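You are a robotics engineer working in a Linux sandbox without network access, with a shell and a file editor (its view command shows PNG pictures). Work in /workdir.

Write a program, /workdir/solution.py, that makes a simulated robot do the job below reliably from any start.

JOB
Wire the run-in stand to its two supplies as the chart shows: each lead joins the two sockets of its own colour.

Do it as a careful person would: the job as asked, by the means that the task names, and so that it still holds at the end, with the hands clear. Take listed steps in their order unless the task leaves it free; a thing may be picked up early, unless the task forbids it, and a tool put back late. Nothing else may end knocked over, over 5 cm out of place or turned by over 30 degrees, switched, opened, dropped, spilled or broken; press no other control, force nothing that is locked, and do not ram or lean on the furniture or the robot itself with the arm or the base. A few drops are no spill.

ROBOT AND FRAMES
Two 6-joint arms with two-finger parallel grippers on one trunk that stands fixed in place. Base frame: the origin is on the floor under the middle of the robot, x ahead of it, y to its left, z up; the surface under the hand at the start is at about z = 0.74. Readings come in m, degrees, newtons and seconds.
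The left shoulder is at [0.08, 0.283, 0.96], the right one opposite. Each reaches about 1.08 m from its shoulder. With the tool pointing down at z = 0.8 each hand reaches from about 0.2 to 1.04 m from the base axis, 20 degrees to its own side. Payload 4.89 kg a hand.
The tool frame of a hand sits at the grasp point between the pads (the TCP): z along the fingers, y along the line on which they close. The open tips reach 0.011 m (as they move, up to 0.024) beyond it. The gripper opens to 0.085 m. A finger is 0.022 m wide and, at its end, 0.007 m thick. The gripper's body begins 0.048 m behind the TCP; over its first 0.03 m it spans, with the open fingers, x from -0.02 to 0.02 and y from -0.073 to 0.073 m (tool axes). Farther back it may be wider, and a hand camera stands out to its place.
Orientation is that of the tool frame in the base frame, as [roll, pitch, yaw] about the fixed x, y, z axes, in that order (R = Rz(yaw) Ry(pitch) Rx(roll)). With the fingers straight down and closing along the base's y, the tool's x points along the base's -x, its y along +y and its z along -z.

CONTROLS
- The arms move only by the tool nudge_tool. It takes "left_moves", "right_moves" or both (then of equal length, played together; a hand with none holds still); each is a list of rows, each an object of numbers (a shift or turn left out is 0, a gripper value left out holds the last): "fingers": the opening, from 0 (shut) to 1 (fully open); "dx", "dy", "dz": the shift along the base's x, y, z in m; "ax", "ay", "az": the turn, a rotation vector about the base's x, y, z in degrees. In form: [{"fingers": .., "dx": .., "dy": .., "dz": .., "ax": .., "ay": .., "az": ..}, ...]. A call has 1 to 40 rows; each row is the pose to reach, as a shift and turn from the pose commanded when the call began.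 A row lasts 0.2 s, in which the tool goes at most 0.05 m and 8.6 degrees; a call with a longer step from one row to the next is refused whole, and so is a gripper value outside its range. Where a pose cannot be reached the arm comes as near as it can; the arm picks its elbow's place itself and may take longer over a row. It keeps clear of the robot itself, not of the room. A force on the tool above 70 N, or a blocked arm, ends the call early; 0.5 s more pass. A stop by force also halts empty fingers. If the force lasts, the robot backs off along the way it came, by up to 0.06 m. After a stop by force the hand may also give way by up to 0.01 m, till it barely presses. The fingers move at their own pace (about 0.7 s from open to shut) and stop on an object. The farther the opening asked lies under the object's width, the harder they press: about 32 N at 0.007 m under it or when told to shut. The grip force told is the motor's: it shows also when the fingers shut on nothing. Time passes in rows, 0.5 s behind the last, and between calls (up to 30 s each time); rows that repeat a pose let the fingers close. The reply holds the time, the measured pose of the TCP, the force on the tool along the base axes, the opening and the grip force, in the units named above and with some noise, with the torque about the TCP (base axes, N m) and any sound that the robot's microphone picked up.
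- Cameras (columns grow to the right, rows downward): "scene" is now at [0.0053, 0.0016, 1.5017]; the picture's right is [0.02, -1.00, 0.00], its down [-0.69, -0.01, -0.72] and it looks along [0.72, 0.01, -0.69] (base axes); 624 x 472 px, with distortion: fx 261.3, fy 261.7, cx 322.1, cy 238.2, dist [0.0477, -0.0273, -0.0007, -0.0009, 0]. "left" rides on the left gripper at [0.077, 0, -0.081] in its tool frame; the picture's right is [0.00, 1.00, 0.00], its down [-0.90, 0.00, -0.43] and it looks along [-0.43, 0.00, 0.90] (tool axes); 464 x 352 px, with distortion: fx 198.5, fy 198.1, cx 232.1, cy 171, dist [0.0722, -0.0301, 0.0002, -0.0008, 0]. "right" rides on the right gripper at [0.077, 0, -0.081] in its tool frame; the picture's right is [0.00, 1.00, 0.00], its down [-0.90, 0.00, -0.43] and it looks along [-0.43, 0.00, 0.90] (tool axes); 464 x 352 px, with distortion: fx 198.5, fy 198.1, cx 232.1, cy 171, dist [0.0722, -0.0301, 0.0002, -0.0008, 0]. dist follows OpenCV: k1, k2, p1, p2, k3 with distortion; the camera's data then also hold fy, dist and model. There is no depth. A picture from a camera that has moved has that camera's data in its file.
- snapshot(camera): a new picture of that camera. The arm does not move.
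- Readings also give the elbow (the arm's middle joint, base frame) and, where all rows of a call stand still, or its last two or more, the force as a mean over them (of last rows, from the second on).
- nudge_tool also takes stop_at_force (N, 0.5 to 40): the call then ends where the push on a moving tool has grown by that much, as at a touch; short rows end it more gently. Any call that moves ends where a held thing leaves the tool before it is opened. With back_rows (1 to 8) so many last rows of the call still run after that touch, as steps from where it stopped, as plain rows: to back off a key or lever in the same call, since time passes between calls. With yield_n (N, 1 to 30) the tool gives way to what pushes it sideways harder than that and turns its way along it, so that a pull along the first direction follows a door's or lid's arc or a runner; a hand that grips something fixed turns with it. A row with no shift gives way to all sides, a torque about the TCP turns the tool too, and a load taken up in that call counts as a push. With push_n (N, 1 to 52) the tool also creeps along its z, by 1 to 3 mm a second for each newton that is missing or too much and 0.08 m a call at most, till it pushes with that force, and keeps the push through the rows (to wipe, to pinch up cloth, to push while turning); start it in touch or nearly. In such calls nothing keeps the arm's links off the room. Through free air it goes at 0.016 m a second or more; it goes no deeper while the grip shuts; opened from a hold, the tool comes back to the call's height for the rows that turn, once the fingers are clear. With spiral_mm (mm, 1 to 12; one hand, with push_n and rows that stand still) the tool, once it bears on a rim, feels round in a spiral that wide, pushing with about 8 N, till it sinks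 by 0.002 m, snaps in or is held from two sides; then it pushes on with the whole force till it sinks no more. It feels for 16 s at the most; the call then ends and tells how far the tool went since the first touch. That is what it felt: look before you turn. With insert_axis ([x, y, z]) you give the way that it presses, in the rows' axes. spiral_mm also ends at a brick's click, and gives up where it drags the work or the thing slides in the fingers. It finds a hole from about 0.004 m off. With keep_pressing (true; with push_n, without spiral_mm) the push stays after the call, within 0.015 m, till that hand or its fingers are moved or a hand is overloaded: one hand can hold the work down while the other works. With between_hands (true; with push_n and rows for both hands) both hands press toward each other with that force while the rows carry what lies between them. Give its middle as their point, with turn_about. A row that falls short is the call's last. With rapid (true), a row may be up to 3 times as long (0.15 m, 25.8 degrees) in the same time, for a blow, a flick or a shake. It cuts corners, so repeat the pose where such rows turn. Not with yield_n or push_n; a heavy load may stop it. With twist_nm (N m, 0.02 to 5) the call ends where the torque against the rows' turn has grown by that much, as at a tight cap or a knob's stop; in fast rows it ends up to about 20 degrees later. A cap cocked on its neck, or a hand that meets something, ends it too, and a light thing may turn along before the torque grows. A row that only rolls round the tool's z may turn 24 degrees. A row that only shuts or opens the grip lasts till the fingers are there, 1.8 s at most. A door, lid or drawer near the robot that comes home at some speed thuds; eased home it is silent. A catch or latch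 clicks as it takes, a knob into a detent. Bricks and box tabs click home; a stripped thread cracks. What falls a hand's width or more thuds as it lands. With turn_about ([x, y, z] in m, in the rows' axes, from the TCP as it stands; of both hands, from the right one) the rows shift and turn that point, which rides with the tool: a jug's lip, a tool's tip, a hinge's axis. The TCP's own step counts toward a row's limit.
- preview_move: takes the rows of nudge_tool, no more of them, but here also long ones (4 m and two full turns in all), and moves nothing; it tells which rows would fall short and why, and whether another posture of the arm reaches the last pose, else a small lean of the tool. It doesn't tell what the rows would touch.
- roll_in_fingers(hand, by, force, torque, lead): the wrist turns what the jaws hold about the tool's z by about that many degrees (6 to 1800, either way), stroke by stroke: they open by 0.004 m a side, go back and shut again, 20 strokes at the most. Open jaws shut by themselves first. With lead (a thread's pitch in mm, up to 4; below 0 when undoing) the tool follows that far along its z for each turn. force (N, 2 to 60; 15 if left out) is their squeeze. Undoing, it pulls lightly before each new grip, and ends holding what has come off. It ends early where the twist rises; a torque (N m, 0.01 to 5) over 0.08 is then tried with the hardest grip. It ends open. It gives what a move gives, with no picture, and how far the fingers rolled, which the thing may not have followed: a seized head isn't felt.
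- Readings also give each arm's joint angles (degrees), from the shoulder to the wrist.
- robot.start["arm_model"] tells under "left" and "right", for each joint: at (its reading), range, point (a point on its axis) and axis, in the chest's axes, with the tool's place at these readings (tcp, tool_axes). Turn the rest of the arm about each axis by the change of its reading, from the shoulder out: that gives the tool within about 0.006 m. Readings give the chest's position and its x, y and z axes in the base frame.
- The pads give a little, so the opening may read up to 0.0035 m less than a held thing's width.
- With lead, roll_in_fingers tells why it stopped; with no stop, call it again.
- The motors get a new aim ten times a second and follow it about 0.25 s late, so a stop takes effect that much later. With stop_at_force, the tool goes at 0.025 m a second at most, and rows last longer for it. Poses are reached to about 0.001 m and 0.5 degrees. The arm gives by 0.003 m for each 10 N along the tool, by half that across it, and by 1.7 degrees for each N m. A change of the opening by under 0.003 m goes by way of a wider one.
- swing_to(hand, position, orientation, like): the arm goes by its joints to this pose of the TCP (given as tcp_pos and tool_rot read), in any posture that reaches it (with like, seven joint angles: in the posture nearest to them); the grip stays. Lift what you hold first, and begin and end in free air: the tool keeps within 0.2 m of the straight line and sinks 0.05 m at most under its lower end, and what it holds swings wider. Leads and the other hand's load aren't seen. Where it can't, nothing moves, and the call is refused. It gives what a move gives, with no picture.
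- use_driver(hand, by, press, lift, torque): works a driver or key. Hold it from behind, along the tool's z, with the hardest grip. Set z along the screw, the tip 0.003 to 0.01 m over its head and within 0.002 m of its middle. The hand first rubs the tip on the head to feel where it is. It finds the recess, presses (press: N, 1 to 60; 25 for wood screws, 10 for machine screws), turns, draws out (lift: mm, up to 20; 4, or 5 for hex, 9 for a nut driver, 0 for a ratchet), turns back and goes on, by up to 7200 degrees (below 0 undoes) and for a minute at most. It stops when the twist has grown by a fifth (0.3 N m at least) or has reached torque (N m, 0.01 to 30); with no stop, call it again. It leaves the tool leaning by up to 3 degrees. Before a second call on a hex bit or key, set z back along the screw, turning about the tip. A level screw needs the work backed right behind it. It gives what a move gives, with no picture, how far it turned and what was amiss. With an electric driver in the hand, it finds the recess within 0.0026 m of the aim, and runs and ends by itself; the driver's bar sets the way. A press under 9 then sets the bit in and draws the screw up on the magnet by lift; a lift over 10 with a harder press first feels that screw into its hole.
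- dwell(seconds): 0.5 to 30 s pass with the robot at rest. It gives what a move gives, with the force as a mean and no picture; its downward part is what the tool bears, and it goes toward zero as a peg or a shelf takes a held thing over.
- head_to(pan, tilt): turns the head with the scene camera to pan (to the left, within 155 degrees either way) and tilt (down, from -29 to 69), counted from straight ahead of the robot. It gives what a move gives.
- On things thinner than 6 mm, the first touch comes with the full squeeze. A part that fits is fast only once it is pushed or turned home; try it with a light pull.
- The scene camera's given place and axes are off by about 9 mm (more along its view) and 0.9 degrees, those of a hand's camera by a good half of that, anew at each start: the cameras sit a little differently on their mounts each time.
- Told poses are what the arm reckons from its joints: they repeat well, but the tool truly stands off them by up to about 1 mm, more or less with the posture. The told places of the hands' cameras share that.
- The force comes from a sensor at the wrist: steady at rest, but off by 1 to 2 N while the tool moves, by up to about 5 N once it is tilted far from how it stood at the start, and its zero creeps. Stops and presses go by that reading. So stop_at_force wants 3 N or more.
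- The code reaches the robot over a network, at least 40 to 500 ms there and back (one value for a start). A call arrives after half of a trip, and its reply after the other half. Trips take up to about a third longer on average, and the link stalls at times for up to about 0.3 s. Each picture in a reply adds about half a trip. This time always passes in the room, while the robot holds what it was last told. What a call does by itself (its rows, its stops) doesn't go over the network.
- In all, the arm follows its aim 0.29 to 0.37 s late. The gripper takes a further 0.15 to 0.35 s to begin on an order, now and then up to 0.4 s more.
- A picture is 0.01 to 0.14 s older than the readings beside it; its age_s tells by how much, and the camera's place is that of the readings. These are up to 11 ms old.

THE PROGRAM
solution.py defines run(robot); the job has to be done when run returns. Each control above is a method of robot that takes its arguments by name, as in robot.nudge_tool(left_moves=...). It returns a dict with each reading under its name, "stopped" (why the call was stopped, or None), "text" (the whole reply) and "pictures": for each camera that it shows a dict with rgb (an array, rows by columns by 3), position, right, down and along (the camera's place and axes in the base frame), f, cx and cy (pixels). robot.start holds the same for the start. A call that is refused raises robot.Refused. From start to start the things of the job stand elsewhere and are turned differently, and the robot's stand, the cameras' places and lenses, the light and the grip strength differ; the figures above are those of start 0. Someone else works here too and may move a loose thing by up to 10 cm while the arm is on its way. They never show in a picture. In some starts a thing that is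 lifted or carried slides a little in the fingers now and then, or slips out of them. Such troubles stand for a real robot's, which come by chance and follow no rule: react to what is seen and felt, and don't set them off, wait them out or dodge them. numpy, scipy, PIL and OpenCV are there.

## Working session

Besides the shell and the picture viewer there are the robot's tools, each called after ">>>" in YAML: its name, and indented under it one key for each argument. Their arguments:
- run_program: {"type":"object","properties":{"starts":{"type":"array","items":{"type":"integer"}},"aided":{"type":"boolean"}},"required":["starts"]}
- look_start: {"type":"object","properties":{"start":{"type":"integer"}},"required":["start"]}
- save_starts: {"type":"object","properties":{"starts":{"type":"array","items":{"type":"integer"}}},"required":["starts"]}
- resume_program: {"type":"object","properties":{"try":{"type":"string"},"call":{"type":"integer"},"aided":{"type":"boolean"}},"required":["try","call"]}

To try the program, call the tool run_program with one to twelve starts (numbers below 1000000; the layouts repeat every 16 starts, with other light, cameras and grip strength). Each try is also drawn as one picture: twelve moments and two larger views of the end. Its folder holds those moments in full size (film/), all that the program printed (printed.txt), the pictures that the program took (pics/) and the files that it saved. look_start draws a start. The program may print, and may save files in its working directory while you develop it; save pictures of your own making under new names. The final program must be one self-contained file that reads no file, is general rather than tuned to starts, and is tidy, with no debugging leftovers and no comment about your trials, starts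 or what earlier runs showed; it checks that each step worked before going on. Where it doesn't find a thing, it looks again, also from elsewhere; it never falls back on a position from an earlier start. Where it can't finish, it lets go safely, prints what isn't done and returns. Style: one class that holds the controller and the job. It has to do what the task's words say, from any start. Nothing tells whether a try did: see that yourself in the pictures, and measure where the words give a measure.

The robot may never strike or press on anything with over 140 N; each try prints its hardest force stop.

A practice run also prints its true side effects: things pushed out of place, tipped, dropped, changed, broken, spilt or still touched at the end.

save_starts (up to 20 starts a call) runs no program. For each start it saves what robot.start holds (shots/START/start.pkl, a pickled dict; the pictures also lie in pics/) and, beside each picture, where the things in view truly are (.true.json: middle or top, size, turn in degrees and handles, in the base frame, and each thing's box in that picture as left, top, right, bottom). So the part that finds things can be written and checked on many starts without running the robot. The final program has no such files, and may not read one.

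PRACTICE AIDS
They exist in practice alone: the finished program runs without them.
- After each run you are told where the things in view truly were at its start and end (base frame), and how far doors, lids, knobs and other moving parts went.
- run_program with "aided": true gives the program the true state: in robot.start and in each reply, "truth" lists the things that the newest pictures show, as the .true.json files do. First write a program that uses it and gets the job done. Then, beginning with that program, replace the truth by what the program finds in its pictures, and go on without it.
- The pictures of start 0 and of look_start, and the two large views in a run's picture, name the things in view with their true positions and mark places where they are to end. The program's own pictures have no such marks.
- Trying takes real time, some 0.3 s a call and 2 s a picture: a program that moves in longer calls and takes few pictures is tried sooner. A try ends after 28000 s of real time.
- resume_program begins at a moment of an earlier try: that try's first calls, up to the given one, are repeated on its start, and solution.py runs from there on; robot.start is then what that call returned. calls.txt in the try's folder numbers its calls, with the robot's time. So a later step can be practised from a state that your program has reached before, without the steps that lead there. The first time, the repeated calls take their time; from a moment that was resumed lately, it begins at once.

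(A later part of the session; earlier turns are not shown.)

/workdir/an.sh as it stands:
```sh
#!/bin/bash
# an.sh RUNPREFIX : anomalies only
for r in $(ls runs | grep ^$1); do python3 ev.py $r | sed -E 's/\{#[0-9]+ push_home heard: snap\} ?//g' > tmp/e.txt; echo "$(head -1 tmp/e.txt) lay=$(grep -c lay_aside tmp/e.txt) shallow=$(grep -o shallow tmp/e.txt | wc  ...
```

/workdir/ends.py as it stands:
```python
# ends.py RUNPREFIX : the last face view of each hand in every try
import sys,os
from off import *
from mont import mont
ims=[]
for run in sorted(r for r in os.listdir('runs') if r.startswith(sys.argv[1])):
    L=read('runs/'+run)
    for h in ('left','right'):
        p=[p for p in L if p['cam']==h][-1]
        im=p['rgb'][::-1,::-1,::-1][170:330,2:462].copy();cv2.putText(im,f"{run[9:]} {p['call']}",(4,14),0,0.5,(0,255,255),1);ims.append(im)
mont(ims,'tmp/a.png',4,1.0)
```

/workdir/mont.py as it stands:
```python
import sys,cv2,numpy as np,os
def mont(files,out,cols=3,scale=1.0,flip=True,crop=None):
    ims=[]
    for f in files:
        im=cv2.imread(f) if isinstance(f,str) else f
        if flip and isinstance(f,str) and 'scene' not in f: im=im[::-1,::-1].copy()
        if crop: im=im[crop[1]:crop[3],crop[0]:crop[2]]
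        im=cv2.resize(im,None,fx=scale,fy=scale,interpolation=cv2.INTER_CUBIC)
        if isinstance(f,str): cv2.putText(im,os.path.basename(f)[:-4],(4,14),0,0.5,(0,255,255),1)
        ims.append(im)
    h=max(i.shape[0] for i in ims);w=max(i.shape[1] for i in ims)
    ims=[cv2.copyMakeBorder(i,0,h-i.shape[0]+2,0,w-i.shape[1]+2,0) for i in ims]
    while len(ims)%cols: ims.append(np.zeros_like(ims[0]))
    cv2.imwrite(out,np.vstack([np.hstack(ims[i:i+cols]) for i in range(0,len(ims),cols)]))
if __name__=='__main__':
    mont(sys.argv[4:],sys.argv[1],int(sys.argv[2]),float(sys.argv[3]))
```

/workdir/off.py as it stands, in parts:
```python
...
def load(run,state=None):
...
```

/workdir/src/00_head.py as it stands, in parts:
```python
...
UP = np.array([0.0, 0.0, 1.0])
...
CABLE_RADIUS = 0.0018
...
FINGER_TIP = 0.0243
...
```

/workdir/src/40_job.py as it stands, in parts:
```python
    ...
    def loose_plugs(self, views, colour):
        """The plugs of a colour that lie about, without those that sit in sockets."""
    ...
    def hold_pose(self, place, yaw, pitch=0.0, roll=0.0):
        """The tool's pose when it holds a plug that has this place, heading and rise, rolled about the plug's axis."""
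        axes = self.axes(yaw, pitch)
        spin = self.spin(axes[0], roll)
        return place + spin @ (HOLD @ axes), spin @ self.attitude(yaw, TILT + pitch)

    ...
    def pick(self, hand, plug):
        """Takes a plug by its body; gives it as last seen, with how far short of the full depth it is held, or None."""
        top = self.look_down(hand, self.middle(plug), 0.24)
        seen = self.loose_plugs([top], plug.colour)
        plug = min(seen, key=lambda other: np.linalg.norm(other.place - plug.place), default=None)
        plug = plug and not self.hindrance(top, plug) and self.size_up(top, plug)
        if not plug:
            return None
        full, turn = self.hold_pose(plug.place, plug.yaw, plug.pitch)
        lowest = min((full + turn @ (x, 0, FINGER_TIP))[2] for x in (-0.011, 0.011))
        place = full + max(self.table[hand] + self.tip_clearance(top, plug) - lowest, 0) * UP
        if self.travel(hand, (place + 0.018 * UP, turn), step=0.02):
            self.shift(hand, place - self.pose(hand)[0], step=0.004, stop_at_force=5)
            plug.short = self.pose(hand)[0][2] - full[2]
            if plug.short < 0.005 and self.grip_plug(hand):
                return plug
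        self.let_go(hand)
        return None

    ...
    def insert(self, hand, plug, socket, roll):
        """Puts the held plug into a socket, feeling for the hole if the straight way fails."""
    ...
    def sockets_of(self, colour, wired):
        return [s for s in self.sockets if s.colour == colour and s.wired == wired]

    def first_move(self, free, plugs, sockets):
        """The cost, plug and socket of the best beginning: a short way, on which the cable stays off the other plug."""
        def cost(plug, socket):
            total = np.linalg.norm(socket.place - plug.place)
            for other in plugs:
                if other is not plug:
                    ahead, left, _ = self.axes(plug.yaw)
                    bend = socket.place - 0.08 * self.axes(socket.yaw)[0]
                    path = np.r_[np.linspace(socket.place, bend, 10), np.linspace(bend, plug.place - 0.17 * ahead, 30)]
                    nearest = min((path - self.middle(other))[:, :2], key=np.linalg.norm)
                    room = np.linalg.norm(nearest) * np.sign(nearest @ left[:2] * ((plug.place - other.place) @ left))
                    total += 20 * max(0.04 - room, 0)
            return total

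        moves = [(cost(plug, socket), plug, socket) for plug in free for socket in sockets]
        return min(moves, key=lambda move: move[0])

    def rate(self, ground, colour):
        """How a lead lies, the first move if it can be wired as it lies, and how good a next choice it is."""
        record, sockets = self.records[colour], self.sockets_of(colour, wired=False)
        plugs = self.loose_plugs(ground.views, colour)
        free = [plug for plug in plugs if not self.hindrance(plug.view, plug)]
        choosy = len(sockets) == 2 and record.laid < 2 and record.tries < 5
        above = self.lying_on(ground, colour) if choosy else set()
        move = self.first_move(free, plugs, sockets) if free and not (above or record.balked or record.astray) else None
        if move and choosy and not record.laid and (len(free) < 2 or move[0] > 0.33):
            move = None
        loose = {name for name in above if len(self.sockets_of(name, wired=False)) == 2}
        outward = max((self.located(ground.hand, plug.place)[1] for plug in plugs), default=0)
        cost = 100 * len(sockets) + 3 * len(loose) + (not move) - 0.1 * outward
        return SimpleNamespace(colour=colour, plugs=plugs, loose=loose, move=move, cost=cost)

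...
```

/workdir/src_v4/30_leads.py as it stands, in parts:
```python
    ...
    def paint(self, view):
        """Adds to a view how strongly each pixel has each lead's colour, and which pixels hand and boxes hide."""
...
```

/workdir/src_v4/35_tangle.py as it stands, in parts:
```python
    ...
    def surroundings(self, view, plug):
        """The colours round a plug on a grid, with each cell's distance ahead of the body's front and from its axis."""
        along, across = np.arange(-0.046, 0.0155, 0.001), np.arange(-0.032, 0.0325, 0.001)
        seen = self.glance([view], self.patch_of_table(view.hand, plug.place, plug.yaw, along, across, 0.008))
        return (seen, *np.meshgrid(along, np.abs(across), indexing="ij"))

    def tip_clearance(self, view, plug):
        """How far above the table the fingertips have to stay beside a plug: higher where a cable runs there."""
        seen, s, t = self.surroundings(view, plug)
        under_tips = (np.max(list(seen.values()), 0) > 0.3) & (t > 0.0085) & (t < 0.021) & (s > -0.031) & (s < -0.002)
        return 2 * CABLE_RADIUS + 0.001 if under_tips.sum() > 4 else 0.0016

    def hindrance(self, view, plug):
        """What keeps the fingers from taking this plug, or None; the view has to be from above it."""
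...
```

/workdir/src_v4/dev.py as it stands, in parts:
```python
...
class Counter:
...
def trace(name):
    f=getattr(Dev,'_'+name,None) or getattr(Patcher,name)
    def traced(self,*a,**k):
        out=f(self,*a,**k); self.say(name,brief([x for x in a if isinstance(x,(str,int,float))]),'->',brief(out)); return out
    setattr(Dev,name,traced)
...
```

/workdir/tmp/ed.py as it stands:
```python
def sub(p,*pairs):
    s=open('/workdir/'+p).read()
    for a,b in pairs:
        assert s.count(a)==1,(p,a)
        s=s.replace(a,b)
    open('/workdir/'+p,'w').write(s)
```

View /workdir/tmp/a.png

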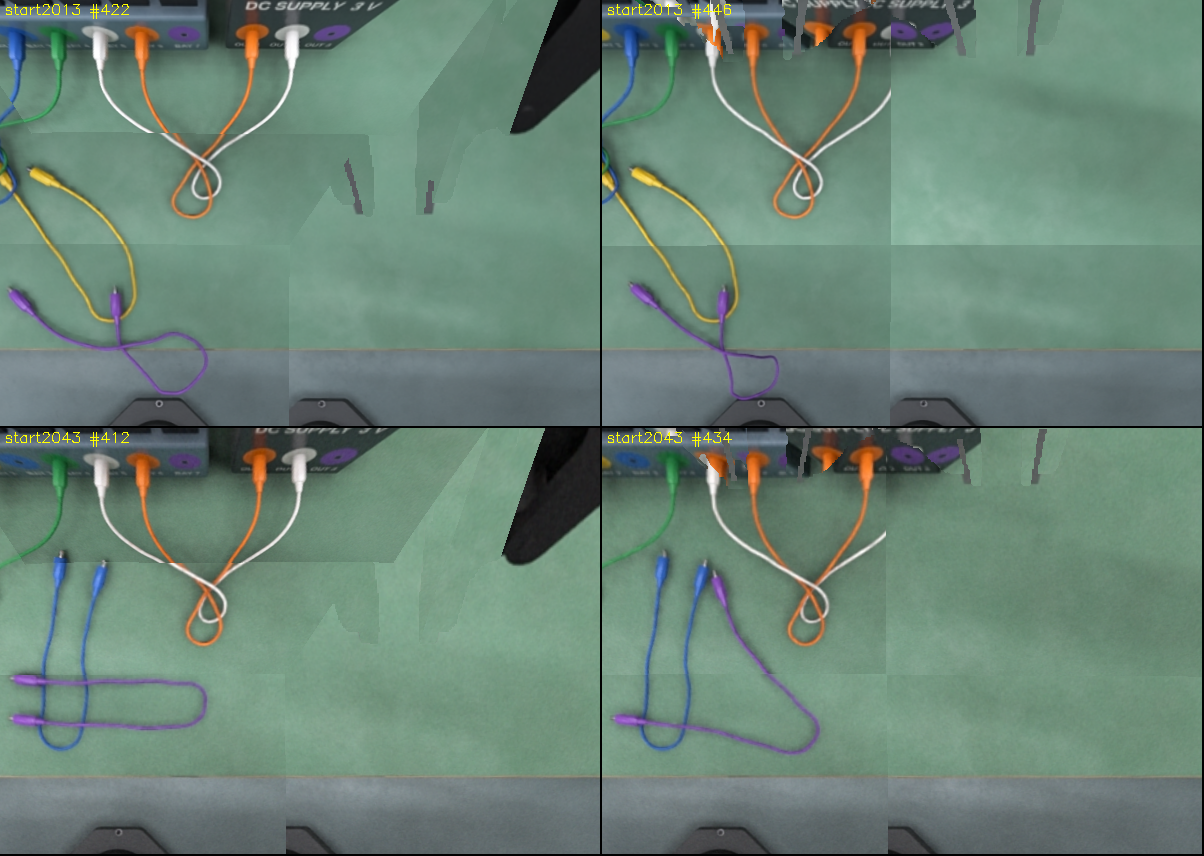

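```bash
cd /workdir && cat > tmp/sg.py <<'EOF'
import sys,re,os
from collections import Counter
C=Counter()
for run in sorted(os.listdir('runs')):
    if run[:3] not in sys.argv[1:] or run=='014_start2012': continue
    cur=None
    for l in open(f'runs/{run}/trace.txt'):
        m=re.search(r'grip_plug .* gap (\S+)',l)
        if m: gap=float(m[1])
        m=re.match(r'pick .*short=(\S+)>',l)
        if m: cur=(float(m[1]),gap)
        m=re.match(r'plug_in .*-> (\w+)',l)
        if m and cur:
            C[cur[0]>0.002,m[1]]+=1
            if cur[0]>0.002 or m[1]=='False': print(run,f'{cur[0]:.4f}',cur[1],m[1])
            cur=None
print(C)
EOF
python3 tmp/sg.py 013 014 015
```

```text
013_start1011 0.0027 0.0125 True
013_start23 -0.0003 0.0119 False
014_start2003 0.0031 0.0124 True
014_start2003 0.0035 0.0121 True
015_start2013 0.0031 0.0127 False
015_start2013 0.0038 0.012 True
015_start2013 0.0031 0.012 True
015_start2020 0.0030 0.0125 True
015_start2020 0.0029 0.0122 True
015_start2043 0.0026 0.0124 False
Counter({(False, 'True'): 398, (True, 'True'): 7, (True, 'False'): 2, (False, 'False'): 1})
```

```bash
cd /workdir && cat > tmp/t5.py <<'EOF'
import sys,os;sys.path.insert(0,'/workdir')
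from off import *
tot=fl=0
for run in ['014_start2002','014_start2003','014_start2008','014_start2015','015_start2043','015_start2020']:
    j,V=load('runs/'+run)
    P=[v for v in V if v.tag.startswith('look_down') and abs(np.degrees(np.arcsin(v.tool[1][0,2]))+8)<2 and v.tool[0][2]>0.93]
    groups=[];
    for v in P:
        if groups and v.call-groups[-1][-1].call<=3: groups[-1].append(v)
        else: groups.append([v])
    out=[]
    for G in groups:
        if len(G)<4: continue
        j.sockets=G[0].sockets;views=[j.paint(v) for v in G[:4]]
        for c in {s.colour for s in j.sockets if s.hand==G[0].hand and not s.wired}:
            for p in j.loose_plugs(views,c):
                if not j.hindrance(p.view,p):
                    tot+=1
                    seen,s,t=j.surroundings(p.view,p)
                    n=((np.max(list(seen.values()),0)>0.3)&(t>0.0085)&(t<0.021)&(s>-0.031)&(s<-0.002)).sum()
                    if n>4: fl+=1;out.append(f'{G[0].call}{c[:3]}:{n}')
        for v in G: vars(v).clear()
    print(run,*out);del V,P,groups
print(tot,fl)
EOF
python3 tmp/t5.py; for r in 014_start2003 015_start2043 015_start2020; do python3 ev.py $r | grep -o 'shallow pick:[a-z]*.*#[0-9]*$' | sed -E 's/off.*#/#/'; done
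```

```text
014_start2002 34pur:48 34pur:78 34ora:28 34ora:31 161pur:42 203blu:69 203yel:15 203yel:64 203gre:13 203gre:137 241blu:55 302gre:16 302gre:130
014_start2003 34pur:62 34pur:40 34whi:150 72pur:66 72pur:40 72ora:13 95pur:65 95pur:39 95ora:15 95ora:37 145blu:12 145blu:80 145gre:17 184blu:15 184blu:78 207blu:48 207blu:74 207red:44 207red:13 246blu:74 269blu:86 269yel:16 269yel:85 396pur:41 396pur:93
014_start2008 34pur:58 34pur:88 34ora:70 72pur:84 72pur:55 95pur:79 95pur:59 95ora:82 134pur:43 157pur:127 199blu:88 199yel:21 199yel:29 199gre:5 199gre:97 237blu:84 237gre:6 275gre:14 298gre:29 360yel:28
014_start2015 34pur:99 34pur:54 34ora:21 34ora:18 158pur:72 200red:89 200red:5 200gre:21 239red:36 262blu:74 262red:67 262red:25 301red:65 324red:16 324red:37 387yel:37 387yel:88
015_start2043 33blu:90 33yel:27 58ora:10 198blu:85 198yel:32 237red:5 302blu:92 302red:22 341blu:88 364blu:81 364yel:30 364yel:105 403blu:92 414pur:42 414pur:55 434pur:52 463pur:22 463pur:35 505blu:162
015_start2020 35blu:90 35yel:44 35yel:37 59ora:12 135whi:11 199blu:92 199yel:37 199yel:36 199red:9 238blu:88 262blu:92 285blu:85 285red:79 285red:7 324blu:92 335pur:18 335pur:163 406blu:89 406yel:90 406yel:30 468blu:70 468blu:150
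219 116
shallow pick:whi-12.81 #68
shallow pick:blu-7.48 roll-20 #351
shallow pick:pur84.72 {#428 carry stopped in row 16 (right hand): the held thing left the tool; the comm} CARRYFAIL plug_in:False#430
shallow pick:pur86.81 roll-5 #358
shallow pick:pur88.27 #376
```

```bash
cd /workdir/tmp && python3 - <<'EOF'
from ed import sub
sub('src/40_job.py',
('''        if not plug:
            return None
        full, turn = self.hold_pose(plug.place, plug.yaw, plug.pitch)
        lowest = min((full + turn @ (x, 0, FINGER_TIP))[2] for x in (-0.011, 0.011))
        place = full + max(self.table[hand] + self.tip_clearance(top, plug) - lowest, 0) * UP
''','''        if not plug:
            return None
        clearance = self.tip_clearance(top, plug)
        if clearance > CABLE_RADIUS and self.choosy(plug.colour):
            return None
        full, turn = self.hold_pose(plug.place, plug.yaw, plug.pitch)
        lowest = min((full + turn @ (x, 0, FINGER_TIP))[2] for x in (-0.011, 0.011))
        place = full + max(self.table[hand] + clearance - lowest, 0) * UP
'''),
('''        choosy = len(sockets) == 2 and record.laid < 2 and record.tries < 5
''','''        choosy = self.choosy(colour)
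'''),
('''    def first_move(self, free, plugs, sockets):''','''    def choosy(self, colour):
        """Whether it is still worth laying a lead anew rather than wiring it from an awkward place."""
        record = self.records[colour]
        return not self.sockets_of(colour, wired=True) and record.laid < 2 and record.tries < 5

    def first_move(self, free, plugs, sockets):'''))
EOF
cd .. && ./mk.sh && python3 mock.py 014_start2003 200 2>&1 | tail -2
```

```text
real 34 cpu 33 sim 199 wired 8
mock ended
```

>>> run_program:
  starts: [3005,3021,3009,3010,3011,3012,3014,3015,3017,3018,3019,3020]

```text
start 3005: the program ran to its end; ended at 1382 s after 618 calls; force stops 0; side effects: none; picture: runs/016_start3005/film.png
truly, at the start (base frame, m): green lead middle [0.59, 0.351, 0.744]; green plug middle [0.71, 0.383, 0.746], turned -89.0 degrees; green plug middle [0.715, 0.332, 0.746], turned -89.0 degrees; red lead middle [0.654, 0.319, 0.743]; red plug middle [0.766, 0.267, 0.746], turned -125.0 degrees; red plug middle [0.739, 0.227, 0.746], turned -123.0 degrees; yellow lead middle [0.622, 0.071, 0.745]; yellow plug middle [0.714, 0.154, 0.746], turned -60.0 degrees; yellow plug middle [0.74, 0.114, 0.746], turned -59.0 degrees; blue lead middle [0.682, 0.049, 0.744]; blue plug middle [0.806, 0.075, 0.746], turned -89.0 degrees; blue plug middle [0.801, 0.026, 0.746], turned -89.0 degrees; purple lead middle [0.638, 0.019, 0.744]; purple plug middle [0.758, -0.01, 0.746], turned -112.0 degrees; purple plug middle [0.739, -0.054, 0.746], turned -113.0 degrees; white lead middle [0.622, -0.178, 0.744]
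truly, at the end (base frame, m): green lead middle [0.748, 0.168, 0.769]; green plug middle [0.842, 0.05, 0.782], turned -90.0 degrees; green plug middle [0.843, 0.283, 0.782], turned -89.0 degrees; red lead middle [0.743, 0.252, 0.763]; red plug middle [0.842, 0.176, 0.782], turned -90.0 degrees; red plug middle [0.843, 0.323, 0.782], turned -89.0 degrees; yellow lead middle [0.74, 0.252, 0.765]; yellow plug middle [0.842, 0.134, 0.782], turned -90.0 degrees; yellow plug middle [0.842, 0.363, 0.782], turned -89.0 degrees; blue lead middle [0.735, 0.174, 0.77]; blue plug middle [0.844, 0.243, 0.782], turned 90.0 degrees; blue plug middle [0.842, 0.092, 0.782], turned 90.0 degrees; purple lead middle [0.748, -0.136, 0.763]; purple plug middle [0.843, -0.225, 0.782], turned -90.0 degrees; purple plug middle [0.842, -0.076, 0.782], turned -90.0 degrees; white lead middle [0.748, -0.091, 0.765]
All leads are wired.
real 2431 cpu 142 sim 1382.2 wired 14

start 3021: the program ran to its end; ended at 928 s after 472 calls; force stops 0; side effects: none; picture: runs/016_start3021/film.png
truly, at the start (base frame, m): green lead middle [0.59, 0.351, 0.744]; green plug middle [0.71, 0.383, 0.746], turned -89.0 degrees; green plug middle [0.715, 0.332, 0.746], turned -89.0 degrees; red lead middle [0.654, 0.319, 0.743]; red plug middle [0.766, 0.267, 0.746], turned -125.0 degrees; red plug middle [0.739, 0.227, 0.746], turned -123.0 degrees; yellow lead middle [0.622, 0.071, 0.745]; yellow plug middle [0.714, 0.154, 0.746], turned -60.0 degrees; yellow plug middle [0.74, 0.114, 0.746], turned -59.0 degrees; blue lead middle [0.682, 0.049, 0.744]; blue plug middle [0.806, 0.075, 0.746], turned -89.0 degrees; blue plug middle [0.801, 0.026, 0.746], turned -89.0 degrees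; purple lead middle [0.638, 0.019, 0.744]; purple plug middle [0.758, -0.01, 0.746], turned -112.0 degrees; purple plug middle [0.739, -0.054, 0.746], turned -113.0 degrees; white lead middle [0.622, -0.178, 0.744]
truly, at the end (base frame, m): green lead middle [0.756, 0.166, 0.764]; green plug middle [0.842, 0.05, 0.782], turned -90.0 degrees; green plug middle [0.843, 0.285, 0.782], turned -90.0 degrees; red lead middle [0.741, 0.251, 0.76]; red plug middle [0.843, 0.325, 0.782], turned 90.0 degrees; red plug middle [0.842, 0.176, 0.782], turned 90.0 degrees; yellow lead middle [0.744, 0.248, 0.773]; yellow plug middle [0.842, 0.134, 0.782], turned -90.0 degrees; yellow plug middle [0.843, 0.365, 0.782], turned -89.0 degrees; blue lead middle [0.736, 0.19, 0.783]; blue plug middle [0.843, 0.245, 0.782], turned 90.0 degrees; blue plug middle [0.842, 0.092, 0.782], turned 90.0 degrees; purple lead middle [0.74, -0.157, 0.762]; purple plug middle [0.844, -0.225, 0.782], turned -90.0 degrees; purple plug middle [0.842, -0.076, 0.782], turned -90.0 degrees; white lead middle [0.746, -0.096, 0.764]
All leads are wired.
real 1863 cpu 95 sim 928.4 wired 14

start 3009: the program ran to its end; ended at 1002 s after 430 calls; force stops 0; side effects: none; picture: runs/016_start3009/film.png
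truly, at the start (base frame, m): green lead middle [0.546, 0.301, 0.742]; green plug middle [0.669, 0.319, 0.746], turned -93.0 degrees; green plug middle [0.667, 0.271, 0.746], turned -93.0 degrees; red lead middle [0.528, 0.22, 0.742]; red plug middle [0.653, 0.212, 0.746], turned -105.0 degrees; red plug middle [0.64, 0.166, 0.746], turned -105.0 degrees; yellow lead middle [0.517, 0.06, 0.742]; yellow plug middle [0.631, 0.109, 0.746], turned -77.0 degrees; yellow plug middle [0.641, 0.062, 0.746], turned -77.0 degrees; blue lead middle [0.539, -0.004, 0.742]; blue plug middle [0.66, 0.027, 0.746], turned -87.0 degrees; blue plug middle [0.662, -0.021, 0.746], turned -87.0 degrees; purple lead middle [0.503, -0.141, 0.744]; purple plug middle [0.612, -0.083, 0.746], turned -72.0 degrees; purple plug middle [0.626, -0.127, 0.746], turned -79.0 degrees; white lead middle [0.558, -0.185, 0.742]
truly, at the end (base frame, m): green lead middle [0.651, 0.114, 0.762]; green plug middle [0.742, 0.0, 0.782], turned -90.0 degrees; green plug middle [0.734, 0.234, 0.782], turned -85.0 degrees; red lead middle [0.632, 0.186, 0.765]; red plug middle [0.742, 0.126, 0.782], turned -90.0 degrees; red plug middle [0.731, 0.274, 0.782], turned -85.0 degrees; yellow lead middle [0.636, 0.196, 0.767]; yellow plug middle [0.742, 0.084, 0.782], turned -90.0 degrees; yellow plug middle [0.727, 0.314, 0.782], turned -85.0 degrees; blue lead middle [0.644, 0.136, 0.768]; blue plug middle [0.742, 0.042, 0.782], turned -90.0 degrees; blue plug middle [0.737, 0.195, 0.782], turned -86.0 degrees; purple lead middle [0.629, -0.19, 0.76]; purple plug middle [0.719, -0.277, 0.782], turned -108.0 degrees; purple plug middle [0.742, -0.126, 0.782], turned -90.0 degrees; white lead middle [0.632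, -0.138, 0.77]
All leads are wired.
real 1872 cpu 86 sim 1001.9 wired 14

start 3010: the program ran to its end; ended at 823 s after 402 calls; force stops 0; side effects: none; picture: runs/016_start3010/film.png
truly, at the start (base frame, m): green lead middle [0.522, 0.162, 0.742]; green plug middle [0.641, 0.198, 0.746], turned -89.0 degrees; green plug middle [0.645, 0.15, 0.746], turned -85.0 degrees; red lead middle [0.615, 0.201, 0.743]; red plug middle [0.743, 0.203, 0.746], turned -101.0 degrees; red plug middle [0.726, 0.157, 0.746], turned -90.0 degrees; yellow lead middle [0.622, 0.03, 0.742]; yellow plug middle [0.727, 0.097, 0.746], turned -68.0 degrees; yellow plug middle [0.743, 0.052, 0.746], turned -70.0 degrees; blue lead middle [0.612, -0.042, 0.755]; blue plug middle [0.732, -0.014, 0.746], turned -86.0 degrees; blue plug middle [0.733, -0.063, 0.746], turned -94.0 degrees; purple lead middle [0.601, -0.129, 0.742]; purple plug middle [0.724, -0.114, 0.746], turned -94.0 degrees; purple plug middle [0.721, -0.161, 0.746], turned -94.0 degrees; white lead middle [0.524, -0.251, 0.742]
truly, at the end (base frame, m): green lead middle [0.69, 0.069, 0.762]; green plug middle [0.799, 0.188, 0.782], turned -86.0 degrees; green plug middle [0.792, -0.05, 0.782], turned -90.0 degrees; red lead middle [0.68, 0.143, 0.76]; red plug middle [0.796, 0.227, 0.782], turned -86.0 degrees; red plug middle [0.792, 0.076, 0.782], turned -90.0 degrees; yellow lead middle [0.707, 0.156, 0.766]; yellow plug middle [0.792, 0.034, 0.782], turned -90.0 degrees; yellow plug middle [0.793, 0.267, 0.782], turned -86.0 degrees; blue lead middle [0.694, 0.075, 0.764]; blue plug middle [0.792, -0.008, 0.782], turned 132.0 degrees; blue plug middle [0.801, 0.148, 0.782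], turned -86.0 degrees; purple lead middle [0.685, -0.249, 0.762]; purple plug middle [0.782, -0.328, 0.782], turned -99.0 degrees; purple plug middle [0.792, -0.176, 0.782], turned -90.0 degrees; white lead middle [0.694, -0.192, 0.764]
All leads are wired.
real 1693 cpu 77 sim 823.2 wired 14

start 3011: the program ran to its end; ended at 940 s after 437 calls; force stops 0; side effects: none; picture: runs/016_start3011/film.png
truly, at the start (base frame, m): green lead middle [0.655, 0.24, 0.742]; green plug middle [0.773, 0.278, 0.746], turned -83.0 degrees; green plug middle [0.779, 0.23, 0.746], turned -83.0 degrees; red lead middle [0.644, 0.111, 0.742]; red plug middle [0.752, 0.174, 0.746], turned -71.0 degrees; red plug middle [0.767, 0.128, 0.746], turned -71.0 degrees; yellow lead middle [0.61, -0.011, 0.743]; yellow plug middle [0.707, 0.067, 0.746], turned -62.0 degrees; yellow plug middle [0.728, 0.024, 0.746], turned -64.0 degrees; blue lead middle [0.689, 0.034, 0.746]; blue plug middle [0.812, 0.052, 0.746], turned -96.0 degrees; blue plug middle [0.807, 0.004, 0.746], turned -95.0 degrees; purple lead middle [0.678, -0.07, 0.742]; purple plug middle [0.795, -0.1, 0.746], turned -116.0 degrees; purple plug middle [0.78, -0.146, 0.746], turned -116.0 degrees; white lead middle [0.571, -0.204, 0.743]
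truly, at the end (base frame, m): green lead middle [0.755, 0.061, 0.763]; green plug middle [0.842, -0.05, 0.782], turned -90.0 degrees; green plug middle [0.844, 0.179, 0.782], turned -79.0 degrees; red lead middle [0.737, 0.139, 0.76]; red plug middle [0.842, 0.076, 0.782], turned -90.0 degrees; red plug middle [0.837, 0.219, 0.782], turned -80.0 degrees; yellow lead middle [0.734, 0.142, 0.768]; yellow plug middle [0.842, 0.034, 0.782], turned -90.0 degrees; yellow plug middle [0.829, 0.258, 0.782], turned -79.0 degrees; blue lead middle [0.749, 0.076, 0.768]; blue plug middle [0.842, -0.008, 0.782], turned -90.0 degrees; blue plug middle [0.851, 0.14, 0.782], turned -80.0 degrees; purple lead middle [0.731, -0.242, 0.761]; purple plug middle [0.826, -0.322, 0.782], turned -99.0 degrees; purple plug middle [0.842, -0.176, 0.782], turned -90.0 degrees; white lead middle [0.725, -0.182, 0.761]
All leads are wired.
real 1851 cpu 82 sim 939.9 wired 14

start 3012: the program ran to its end; ended at 909 s after 430 calls; force stops 0; side effects: none; picture: runs/016_start3012/film.png
truly, at the start (base frame, m): green lead middle [0.624, 0.326, 0.742]; green plug middle [0.746, 0.348, 0.746], turned -91.0 degrees; green plug middle [0.745, 0.299, 0.746], turned -91.0 degrees; red lead middle [0.607, 0.207, 0.742]; red plug middle [0.721, 0.255, 0.746], turned -78.0 degrees; red plug middle [0.731, 0.208, 0.746], turned -78.0 degrees; yellow lead middle [0.616, 0.123, 0.742]; yellow plug middle [0.735, 0.157, 0.746], turned -85.0 degrees; yellow plug middle [0.739, 0.109, 0.746], turned -85.0 degrees; blue lead middle [0.683, 0.07, 0.742]; blue plug middle [0.802, 0.105, 0.746], turned -84.0 degrees; blue plug middle [0.807, 0.057, 0.746], turned -84.0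 degrees; purple lead middle [0.674, -0.002, 0.742]; purple plug middle [0.799, 0.002, 0.746], turned -100.0 degrees; purple plug middle [0.791, -0.045, 0.746], turned -100.0 degrees; white lead middle [0.643, -0.12, 0.742]
truly, at the end (base frame, m): green lead middle [0.756, 0.165, 0.763]; green plug middle [0.842, 0.05, 0.782], turned -90.0 degrees; green plug middle [0.843, 0.282, 0.782], turned -86.0 degrees; red lead middle [0.74, 0.248, 0.759]; red plug middle [0.842, 0.176, 0.782], turned -90.0 degrees; red plug middle [0.841, 0.322, 0.782], turned -86.0 degrees; yellow lead middle [0.735, 0.245, 0.766]; yellow plug middle [0.842, 0.134, 0.782], turned -90.0 degrees; yellow plug middle [0.838, 0.362, 0.782], turned -86.0 degrees; blue lead middle [0.743, 0.177, 0.768]; blue plug middle [0.842, 0.092, 0.782], turned -90.0 degrees; blue plug middle [0.845, 0.242, 0.782], turned -87.0 degrees; purple lead middle [0.741, -0.156, 0.762]; purple plug middle [0.845, -0.225, 0.782], turned -91.0 degrees; purple plug middle [0.842, -0.076, 0.782], turned -90.0 degrees; white lead middle [0.749, -0.092, 0.764]
All leads are wired.
real 1797 cpu 80 sim 909.4 wired 14

start 3014: the program ran to its end; ended at 1207 s after 497 calls; force stops 0; side effects: none; picture: runs/016_start3014/film.png
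truly, at the start (base frame, m): green lead middle [0.694, 0.322, 0.742]; green plug middle [0.818, 0.333, 0.746], turned -96.0 degrees; green plug middle [0.813, 0.285, 0.746], turned -96.0 degrees; red lead middle [0.649, 0.144, 0.744]; red plug middle [0.775, 0.15, 0.746], turned -98.0 degrees; red plug middle [0.764, 0.102, 0.746], turned -105.0 degrees; yellow lead middle [0.594, 0.093, 0.744]; yellow plug middle [0.713, 0.063, 0.746], turned -113.0 degrees; yellow plug middle [0.695, 0.019, 0.746], turned -117.0 degrees; blue lead middle [0.683, -0.06, 0.744]; blue plug middle [0.79, -0.012, 0.746], turned -65.0 degrees; blue plug middle [0.811, -0.055, 0.746], turned -65.0 degrees; purple lead middle [0.607, -0.105, 0.742]; purple plug middle [0.731, -0.1, 0.746], turned -98.0 degrees; purple plug middle [0.724, -0.147, 0.746], turned -98.0 degrees; white lead middle [0.603, -0.233, 0.742]
truly, at the end (base frame, m): green lead middle [0.761, 0.07, 0.764]; green plug middle [0.842, -0.05, 0.782], turned -90.0 degrees; green plug middle [0.852, 0.188, 0.782], turned -86.0 degrees; red lead middle [0.741, 0.14, 0.77]; red plug middle [0.842, 0.076, 0.782], turned -90.0 degrees; red plug middle [0.849, 0.228, 0.782], turned -86.0 degrees; yellow lead middle [0.764, 0.148, 0.763]; yellow plug middle [0.842, 0.034, 0.782], turned -90.0 degrees; yellow plug middle [0.847, 0.267, 0.782], turned -86.0 degrees; blue lead middle [0.746, 0.084, 0.775]; blue plug middle [0.842, -0.008, 0.782], turned -90.0 degrees; blue plug middle [0.854, 0.148, 0.782], turned -87.0 degrees; purple lead middle [0.715, -0.226, 0.765]; purple plug middle [0.791, -0.315, 0.782], turned -101.0 degrees; purple plug middle [0.842, -0.176, 0.782], turned -90.0 degrees; white lead middle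 [0.728, -0.166, 0.765]
All leads are wired.
real 2077 cpu 101 sim 1206.5 wired 14

start 3015: the program ran to its end; ended at 818 s after 404 calls; force stops 0; side effects: none; picture: runs/016_start3015/film.png
truly, at the start (base frame, m): green lead middle [0.649, 0.39, 0.742]; green plug middle [0.773, 0.403, 0.746], turned -95.0 degrees; green plug middle [0.769, 0.355, 0.746], turned -95.0 degrees; red lead middle [0.607, 0.263, 0.743]; red plug middle [0.732, 0.28, 0.746], turned -92.0 degrees; red plug middle [0.725, 0.239, 0.746], turned -96.0 degrees; yellow lead middle [0.628, 0.22, 0.743]; yellow plug middle [0.747, 0.18, 0.746], turned -115.0 degrees; yellow plug middle [0.72, 0.14, 0.746], turned -125.0 degrees; blue lead middle [0.604, -0.004, 0.742]; blue plug middle [0.71, 0.062, 0.746], turned -69.0 degrees; blue plug middle [0.724, 0.017, 0.746], turned -72.0 degrees; purple lead middle [0.581, -0.05, 0.744]; purple plug middle [0.7, -0.022, 0.746], turned -82.0 degrees; purple plug middle [0.707, -0.071, 0.746], turned -91.0 degrees; white lead middle [0.586, -0.113, 0.742]
truly, at the end (base frame, m): green lead middle [0.756, 0.168, 0.762]; green plug middle [0.842, 0.05, 0.782], turned -90.0 degrees; green plug middle [0.843, 0.285, 0.782], turned -90.0 degrees; red lead middle [0.74, 0.254, 0.763]; red plug middle [0.842, 0.176, 0.782], turned -90.0 degrees; red plug middle [0.843, 0.325, 0.782], turned -90.0 degrees; yellow lead middle [0.757, 0.253, 0.766]; yellow plug middle [0.842, 0.134, 0.782], turned -90.0 degrees; yellow plug middle [0.843, 0.365, 0.782], turned -90.0 degrees; blue lead middle [0.74, 0.17, 0.763]; blue plug middle [0.842, 0.092, 0.782], turned -90.0 degrees; blue plug middle [0.843, 0.245, 0.782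], turned -90.0 degrees; purple lead middle [0.722, -0.138, 0.764]; purple plug middle [0.807, -0.222, 0.782], turned -91.0 degrees; purple plug middle [0.842, -0.076, 0.782], turned -90.0 degrees; white lead middle [0.729, -0.08, 0.764]
All leads are wired.
real 1732 cpu 77 sim 818.1 wired 14

start 3017: the program ran to its end; ended at 717 s after 382 calls; force stops 0; side effects: none; picture: runs/016_start3017/film.png
truly, at the start (base frame, m): green lead middle [0.608, 0.362, 0.743]; green plug middle [0.728, 0.391, 0.746], turned -87.0 degrees; green plug middle [0.731, 0.343, 0.746], turned -88.0 degrees; red lead middle [0.703, 0.344, 0.742]; red plug middle [0.821, 0.384, 0.746], turned -82.0 degrees; red plug middle [0.827, 0.336, 0.746], turned -82.0 degrees; yellow lead middle [0.688, 0.172, 0.743]; yellow plug middle [0.802, 0.222, 0.746], turned -77.0 degrees; yellow plug middle [0.811, 0.175, 0.746], turned -77.0 degrees; blue lead middle [0.695, 0.111, 0.743]; blue plug middle [0.816, 0.138, 0.746], turned -88.0 degrees; blue plug middle [0.819, 0.09, 0.746], turned -87.0 degrees; purple lead middle [0.717, -0.044, 0.742]; purple plug middle [0.823, 0.021, 0.746], turned -70.0 degrees; purple plug middle [0.84, -0.024, 0.746], turned -70.0 degrees; white lead middle [0.662, -0.124, 0.744]
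truly, at the end (base frame, m): green lead middle [0.797, 0.214, 0.771]; green plug middle [0.892, 0.1, 0.782], turned -90.0 degrees; green plug middle [0.885, 0.336, 0.782], turned -84.0 degrees; red lead middle [0.772, 0.29, 0.76]; red plug middle [0.881, 0.376, 0.782], turned -84.0 degrees; red plug middle [0.892, 0.226, 0.782], turned -90.0 degrees; yellow lead middle [0.784, 0.3, 0.769]; yellow plug middle [0.892, 0.184, 0.782], turned -90.0 degrees; yellow plug middle [0.877, 0.416, 0.782], turned -84.0 degrees; blue lead middle [0.789, 0.206, 0.76]; blue plug middle [0.892, 0.142, 0.782], turned -90.0 degrees; blue plug middle [0.889, 0.296, 0.782], turned -84.0 degrees; purple lead middle [0.77, -0.082, 0.764]; purple plug middle [0.855, -0.166, 0.782], turned -97.0 degrees; purple plug middle [0.892, -0.026, 0.782], turned -90.0 degrees; white lead middle [0.764, -0.021, 0.76]
All leads are wired.
real 1557 cpu 71 sim 716.6 wired 14

start 3018: the program ran to its end; ended at 1019 s after 438 calls; force stops 0; side effects: none; picture: runs/016_start3018/film.png
truly, at the start (base frame, m): green lead middle [0.619, 0.352, 0.743]; green plug middle [0.738, 0.389, 0.746], turned -85.0 degrees; green plug middle [0.742, 0.341, 0.746], turned -86.0 degrees; red lead middle [0.617, 0.281, 0.744]; red plug middle [0.741, 0.268, 0.746], turned -104.0 degrees; red plug middle [0.726, 0.222, 0.746], turned -109.0 degrees; yellow lead middle [0.63, 0.119, 0.742]; yellow plug middle [0.747, 0.161, 0.746], turned -81.0 degrees; yellow plug middle [0.754, 0.113, 0.746], turned -81.0 degrees; blue lead middle [0.547, 0.005, 0.744]; blue plug middle [0.652, 0.071, 0.746], turned -69.0 degrees; blue plug middle [0.669, 0.027, 0.746], turned -70.0 degrees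; purple lead middle [0.619, 0.011, 0.746]; purple plug middle [0.738, -0.018, 0.746], turned -116.0 degrees; purple plug middle [0.717, -0.062, 0.746], turned -116.0 degrees; white lead middle [0.566, -0.092, 0.744]
truly, at the end (base frame, m): green lead middle [0.69, 0.172, 0.767]; green plug middle [0.792, 0.05, 0.782], turned -90.0 degrees; green plug middle [0.776, 0.29, 0.782], turned -92.0 degrees; red lead middle [0.684, 0.25, 0.762]; red plug middle [0.792, 0.176, 0.782], turned -90.0 degrees; red plug middle [0.778, 0.33, 0.782], turned -93.0 degrees; yellow lead middle [0.693, 0.257, 0.767]; yellow plug middle [0.792, 0.134, 0.782], turned -90.0 degrees; yellow plug middle [0.78, 0.37, 0.782], turned -93.0 degrees; blue lead middle [0.668, 0.168, 0.765]; blue plug middle [0.774, 0.251, 0.782], turned -93.0 degrees; blue plug middle [0.792, 0.092, 0.782], turned -90.0 degrees; purple lead middle [0.697, -0.165, 0.766]; purple plug middle [0.79, -0.235, 0.782], turned -85.0 degrees; purple plug middle [0.791, -0.076, 0.783], turned -90.0 degrees; white lead middle [0.687, -0.1, 0.77]
All leads are wired.
real 1877 cpu 81 sim 1018.7 wired 14

start 3019: the program ran to its end; ended at 978 s after 408 calls; force stops 0; side effects: none; picture: runs/016_start3019/film.png
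truly, at the start (base frame, m): green lead middle [0.674, 0.16, 0.742]; green plug middle [0.787, 0.212, 0.746], turned -76.0 degrees; green plug middle [0.799, 0.165, 0.746], turned -76.0 degrees; red lead middle [0.665, 0.067, 0.742]; red plug middle [0.786, 0.097, 0.746], turned -87.0 degrees; red plug middle [0.788, 0.049, 0.746], turned -88.0 degrees; yellow lead middle [0.593, 0.035, 0.745]; yellow plug middle [0.72, 0.039, 0.746], turned 91.0 degrees; yellow plug middle [0.7, 0.003, 0.746], turned 67.0 degrees; blue lead middle [0.622, -0.069, 0.742]; blue plug middle [0.746, -0.073, 0.746], turned -99.0 degrees; blue plug middle [0.735, -0.121, 0.746], turned -106.0 degrees; purple lead middle [0.619, -0.224, 0.743]; purple plug middle [0.737, -0.186, 0.746], turned -83.0 degrees; purple plug middle [0.743, -0.234, 0.746], turned -83.0 degrees; white lead middle [0.691, -0.245, 0.742]
truly, at the end (base frame, m): green lead middle [0.757, 0.017, 0.762]; green plug middle [0.842, -0.1, 0.782], turned -90.0 degrees; green plug middle [0.842, 0.134, 0.782], turned -89.0 degrees; red lead middle [0.737, 0.107, 0.764]; red plug middle [0.842, 0.026, 0.782], turned -90.0 degrees; red plug middle [0.842, 0.174, 0.782], turned -90.0 degrees; yellow lead middle [0.758, 0.099, 0.765]; yellow plug middle [0.842, 0.214, 0.782], turned 91.0 degrees; yellow plug middle [0.842, -0.016, 0.782], turned 90.0 degrees; blue lead middle [0.74, 0.017, 0.762]; blue plug middle [0.842, -0.058, 0.782], turned -90.0 degrees; blue plug middle [0.843, 0.094, 0.782], turned -90.0 degrees; purple lead middle [0.744, -0.307, 0.76]; purple plug middle [0.848, -0.383, 0.782], turned -89.0 degrees; purple plug middle [0.842, -0.226, 0.782], turned -90.0 degrees; white lead middle [0.751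, -0.249, 0.764]
All leads are wired.
real 1819 cpu 76 sim 977.9 wired 14

start 3020: the program ran to its end; ended at 717 s after 382 calls; force stops 0; side effects: none; picture: runs/016_start3020/film.png
truly, at the start (base frame, m): green lead middle [0.662, 0.271, 0.742]; green plug middle [0.771, 0.331, 0.746], turned -72.0 degrees; green plug middle [0.786, 0.286, 0.746], turned -72.0 degrees; red lead middle [0.591, 0.148, 0.742]; red plug middle [0.701, 0.206, 0.746], turned -73.0 degrees; red plug middle [0.715, 0.16, 0.746], turned -73.0 degrees; yellow lead middle [0.62, 0.068, 0.742]; yellow plug middle [0.738, 0.108, 0.746], turned -83.0 degrees; yellow plug middle [0.744, 0.06, 0.746], turned -83.0 degrees; blue lead middle [0.633, -0.052, 0.742]; blue plug middle [0.738, 0.014, 0.746], turned -69.0 degrees; blue plug middle [0.755, -0.031, 0.746], turned -69.0 degrees; purple lead middle [0.647, -0.162, 0.742]; purple plug middle [0.743, -0.082, 0.746], turned -61.0 degrees; purple plug middle [0.765, -0.124, 0.746], turned -64.0 degrees; white lead middle [0.617, -0.205, 0.744]
truly, at the end (base frame, m): green lead middle [0.758, 0.117, 0.762]; green plug middle [0.842, 0.0, 0.782], turned -90.0 degrees; green plug middle [0.846, 0.237, 0.782], turned -82.0 degrees; red lead middle [0.727, 0.187, 0.763]; red plug middle [0.841, 0.277, 0.782], turned -82.0 degrees; red plug middle [0.842, 0.126, 0.782], turned -90.0 degrees; yellow lead middle [0.742, 0.2, 0.769]; yellow plug middle [0.842, 0.084, 0.782], turned -90.0 degrees; yellow plug middle [0.836, 0.316, 0.782], turned -82.0 degrees; blue lead middle [0.744, 0.12, 0.763]; blue plug middle [0.842, 0.042, 0.782], turned -90.0 degrees; blue plug middle [0.852, 0.198, 0.782],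 turned -83.0 degrees; purple lead middle [0.731, -0.192, 0.763]; purple plug middle [0.828, -0.273, 0.782], turned -110.0 degrees; purple plug middle [0.842, -0.126, 0.782], turned -90.0 degrees; white lead middle [0.73, -0.129, 0.762]
All leads are wired.
real 1523 cpu 62 sim 716.8 wired 14
```

```bash
cd /workdir && ./an.sh 016 230; python3 ends.py 016
```

```text
== 016_start3005 lay=11 shallow=0
  (points away) blu2/1* PICKFAIL#465 plug_in:False#465
  (points away) blu2/1 GRIP_CABLEFAIL lay_aside:False#477
  blu2/2* PICKFAIL#495 plug_in:False#495
  (points away) blu2/1 GRIP_CABLEFAIL lay_aside:False#507
  (points away) blu2/1* PICKFAIL#519 plug_in:False#519
== 016_start3009 lay=5 shallow=0
== 016_start3010 lay=4 shallow=0
== 016_start3011 lay=5 shallow=1
== 016_start3012 lay=5 shallow=0
== 016_start3014 lay=6 shallow=0
  (points away) PICKFAIL#119 plug_in:False#119
  (b) pur2/1<blu (w) whi1/0 tow:True#140
  (w) (w) blu2/0 GRIP_CABLEFAIL lay_aside:False#363
== 016_start3015 lay=4 shallow=0
== 016_start3017 lay=3 shallow=1
== 016_start3018 lay=4 shallow=0
  seated:[[0. {#393 push_home F} {#394 push_home F} reseat:None#396
== 016_start3019 lay=4 shallow=0
== 016_start3020 lay=2 shallow=0
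  SURVEYFAIL SURVEYFAIL ora2/2* pur2/2<whi whi2/2<pur,ora pick:ora-8.335 roll20 off[-0.2,0.4,0.4] plug_in:True#82
== 016_start3021 lay=6 shallow=0
```

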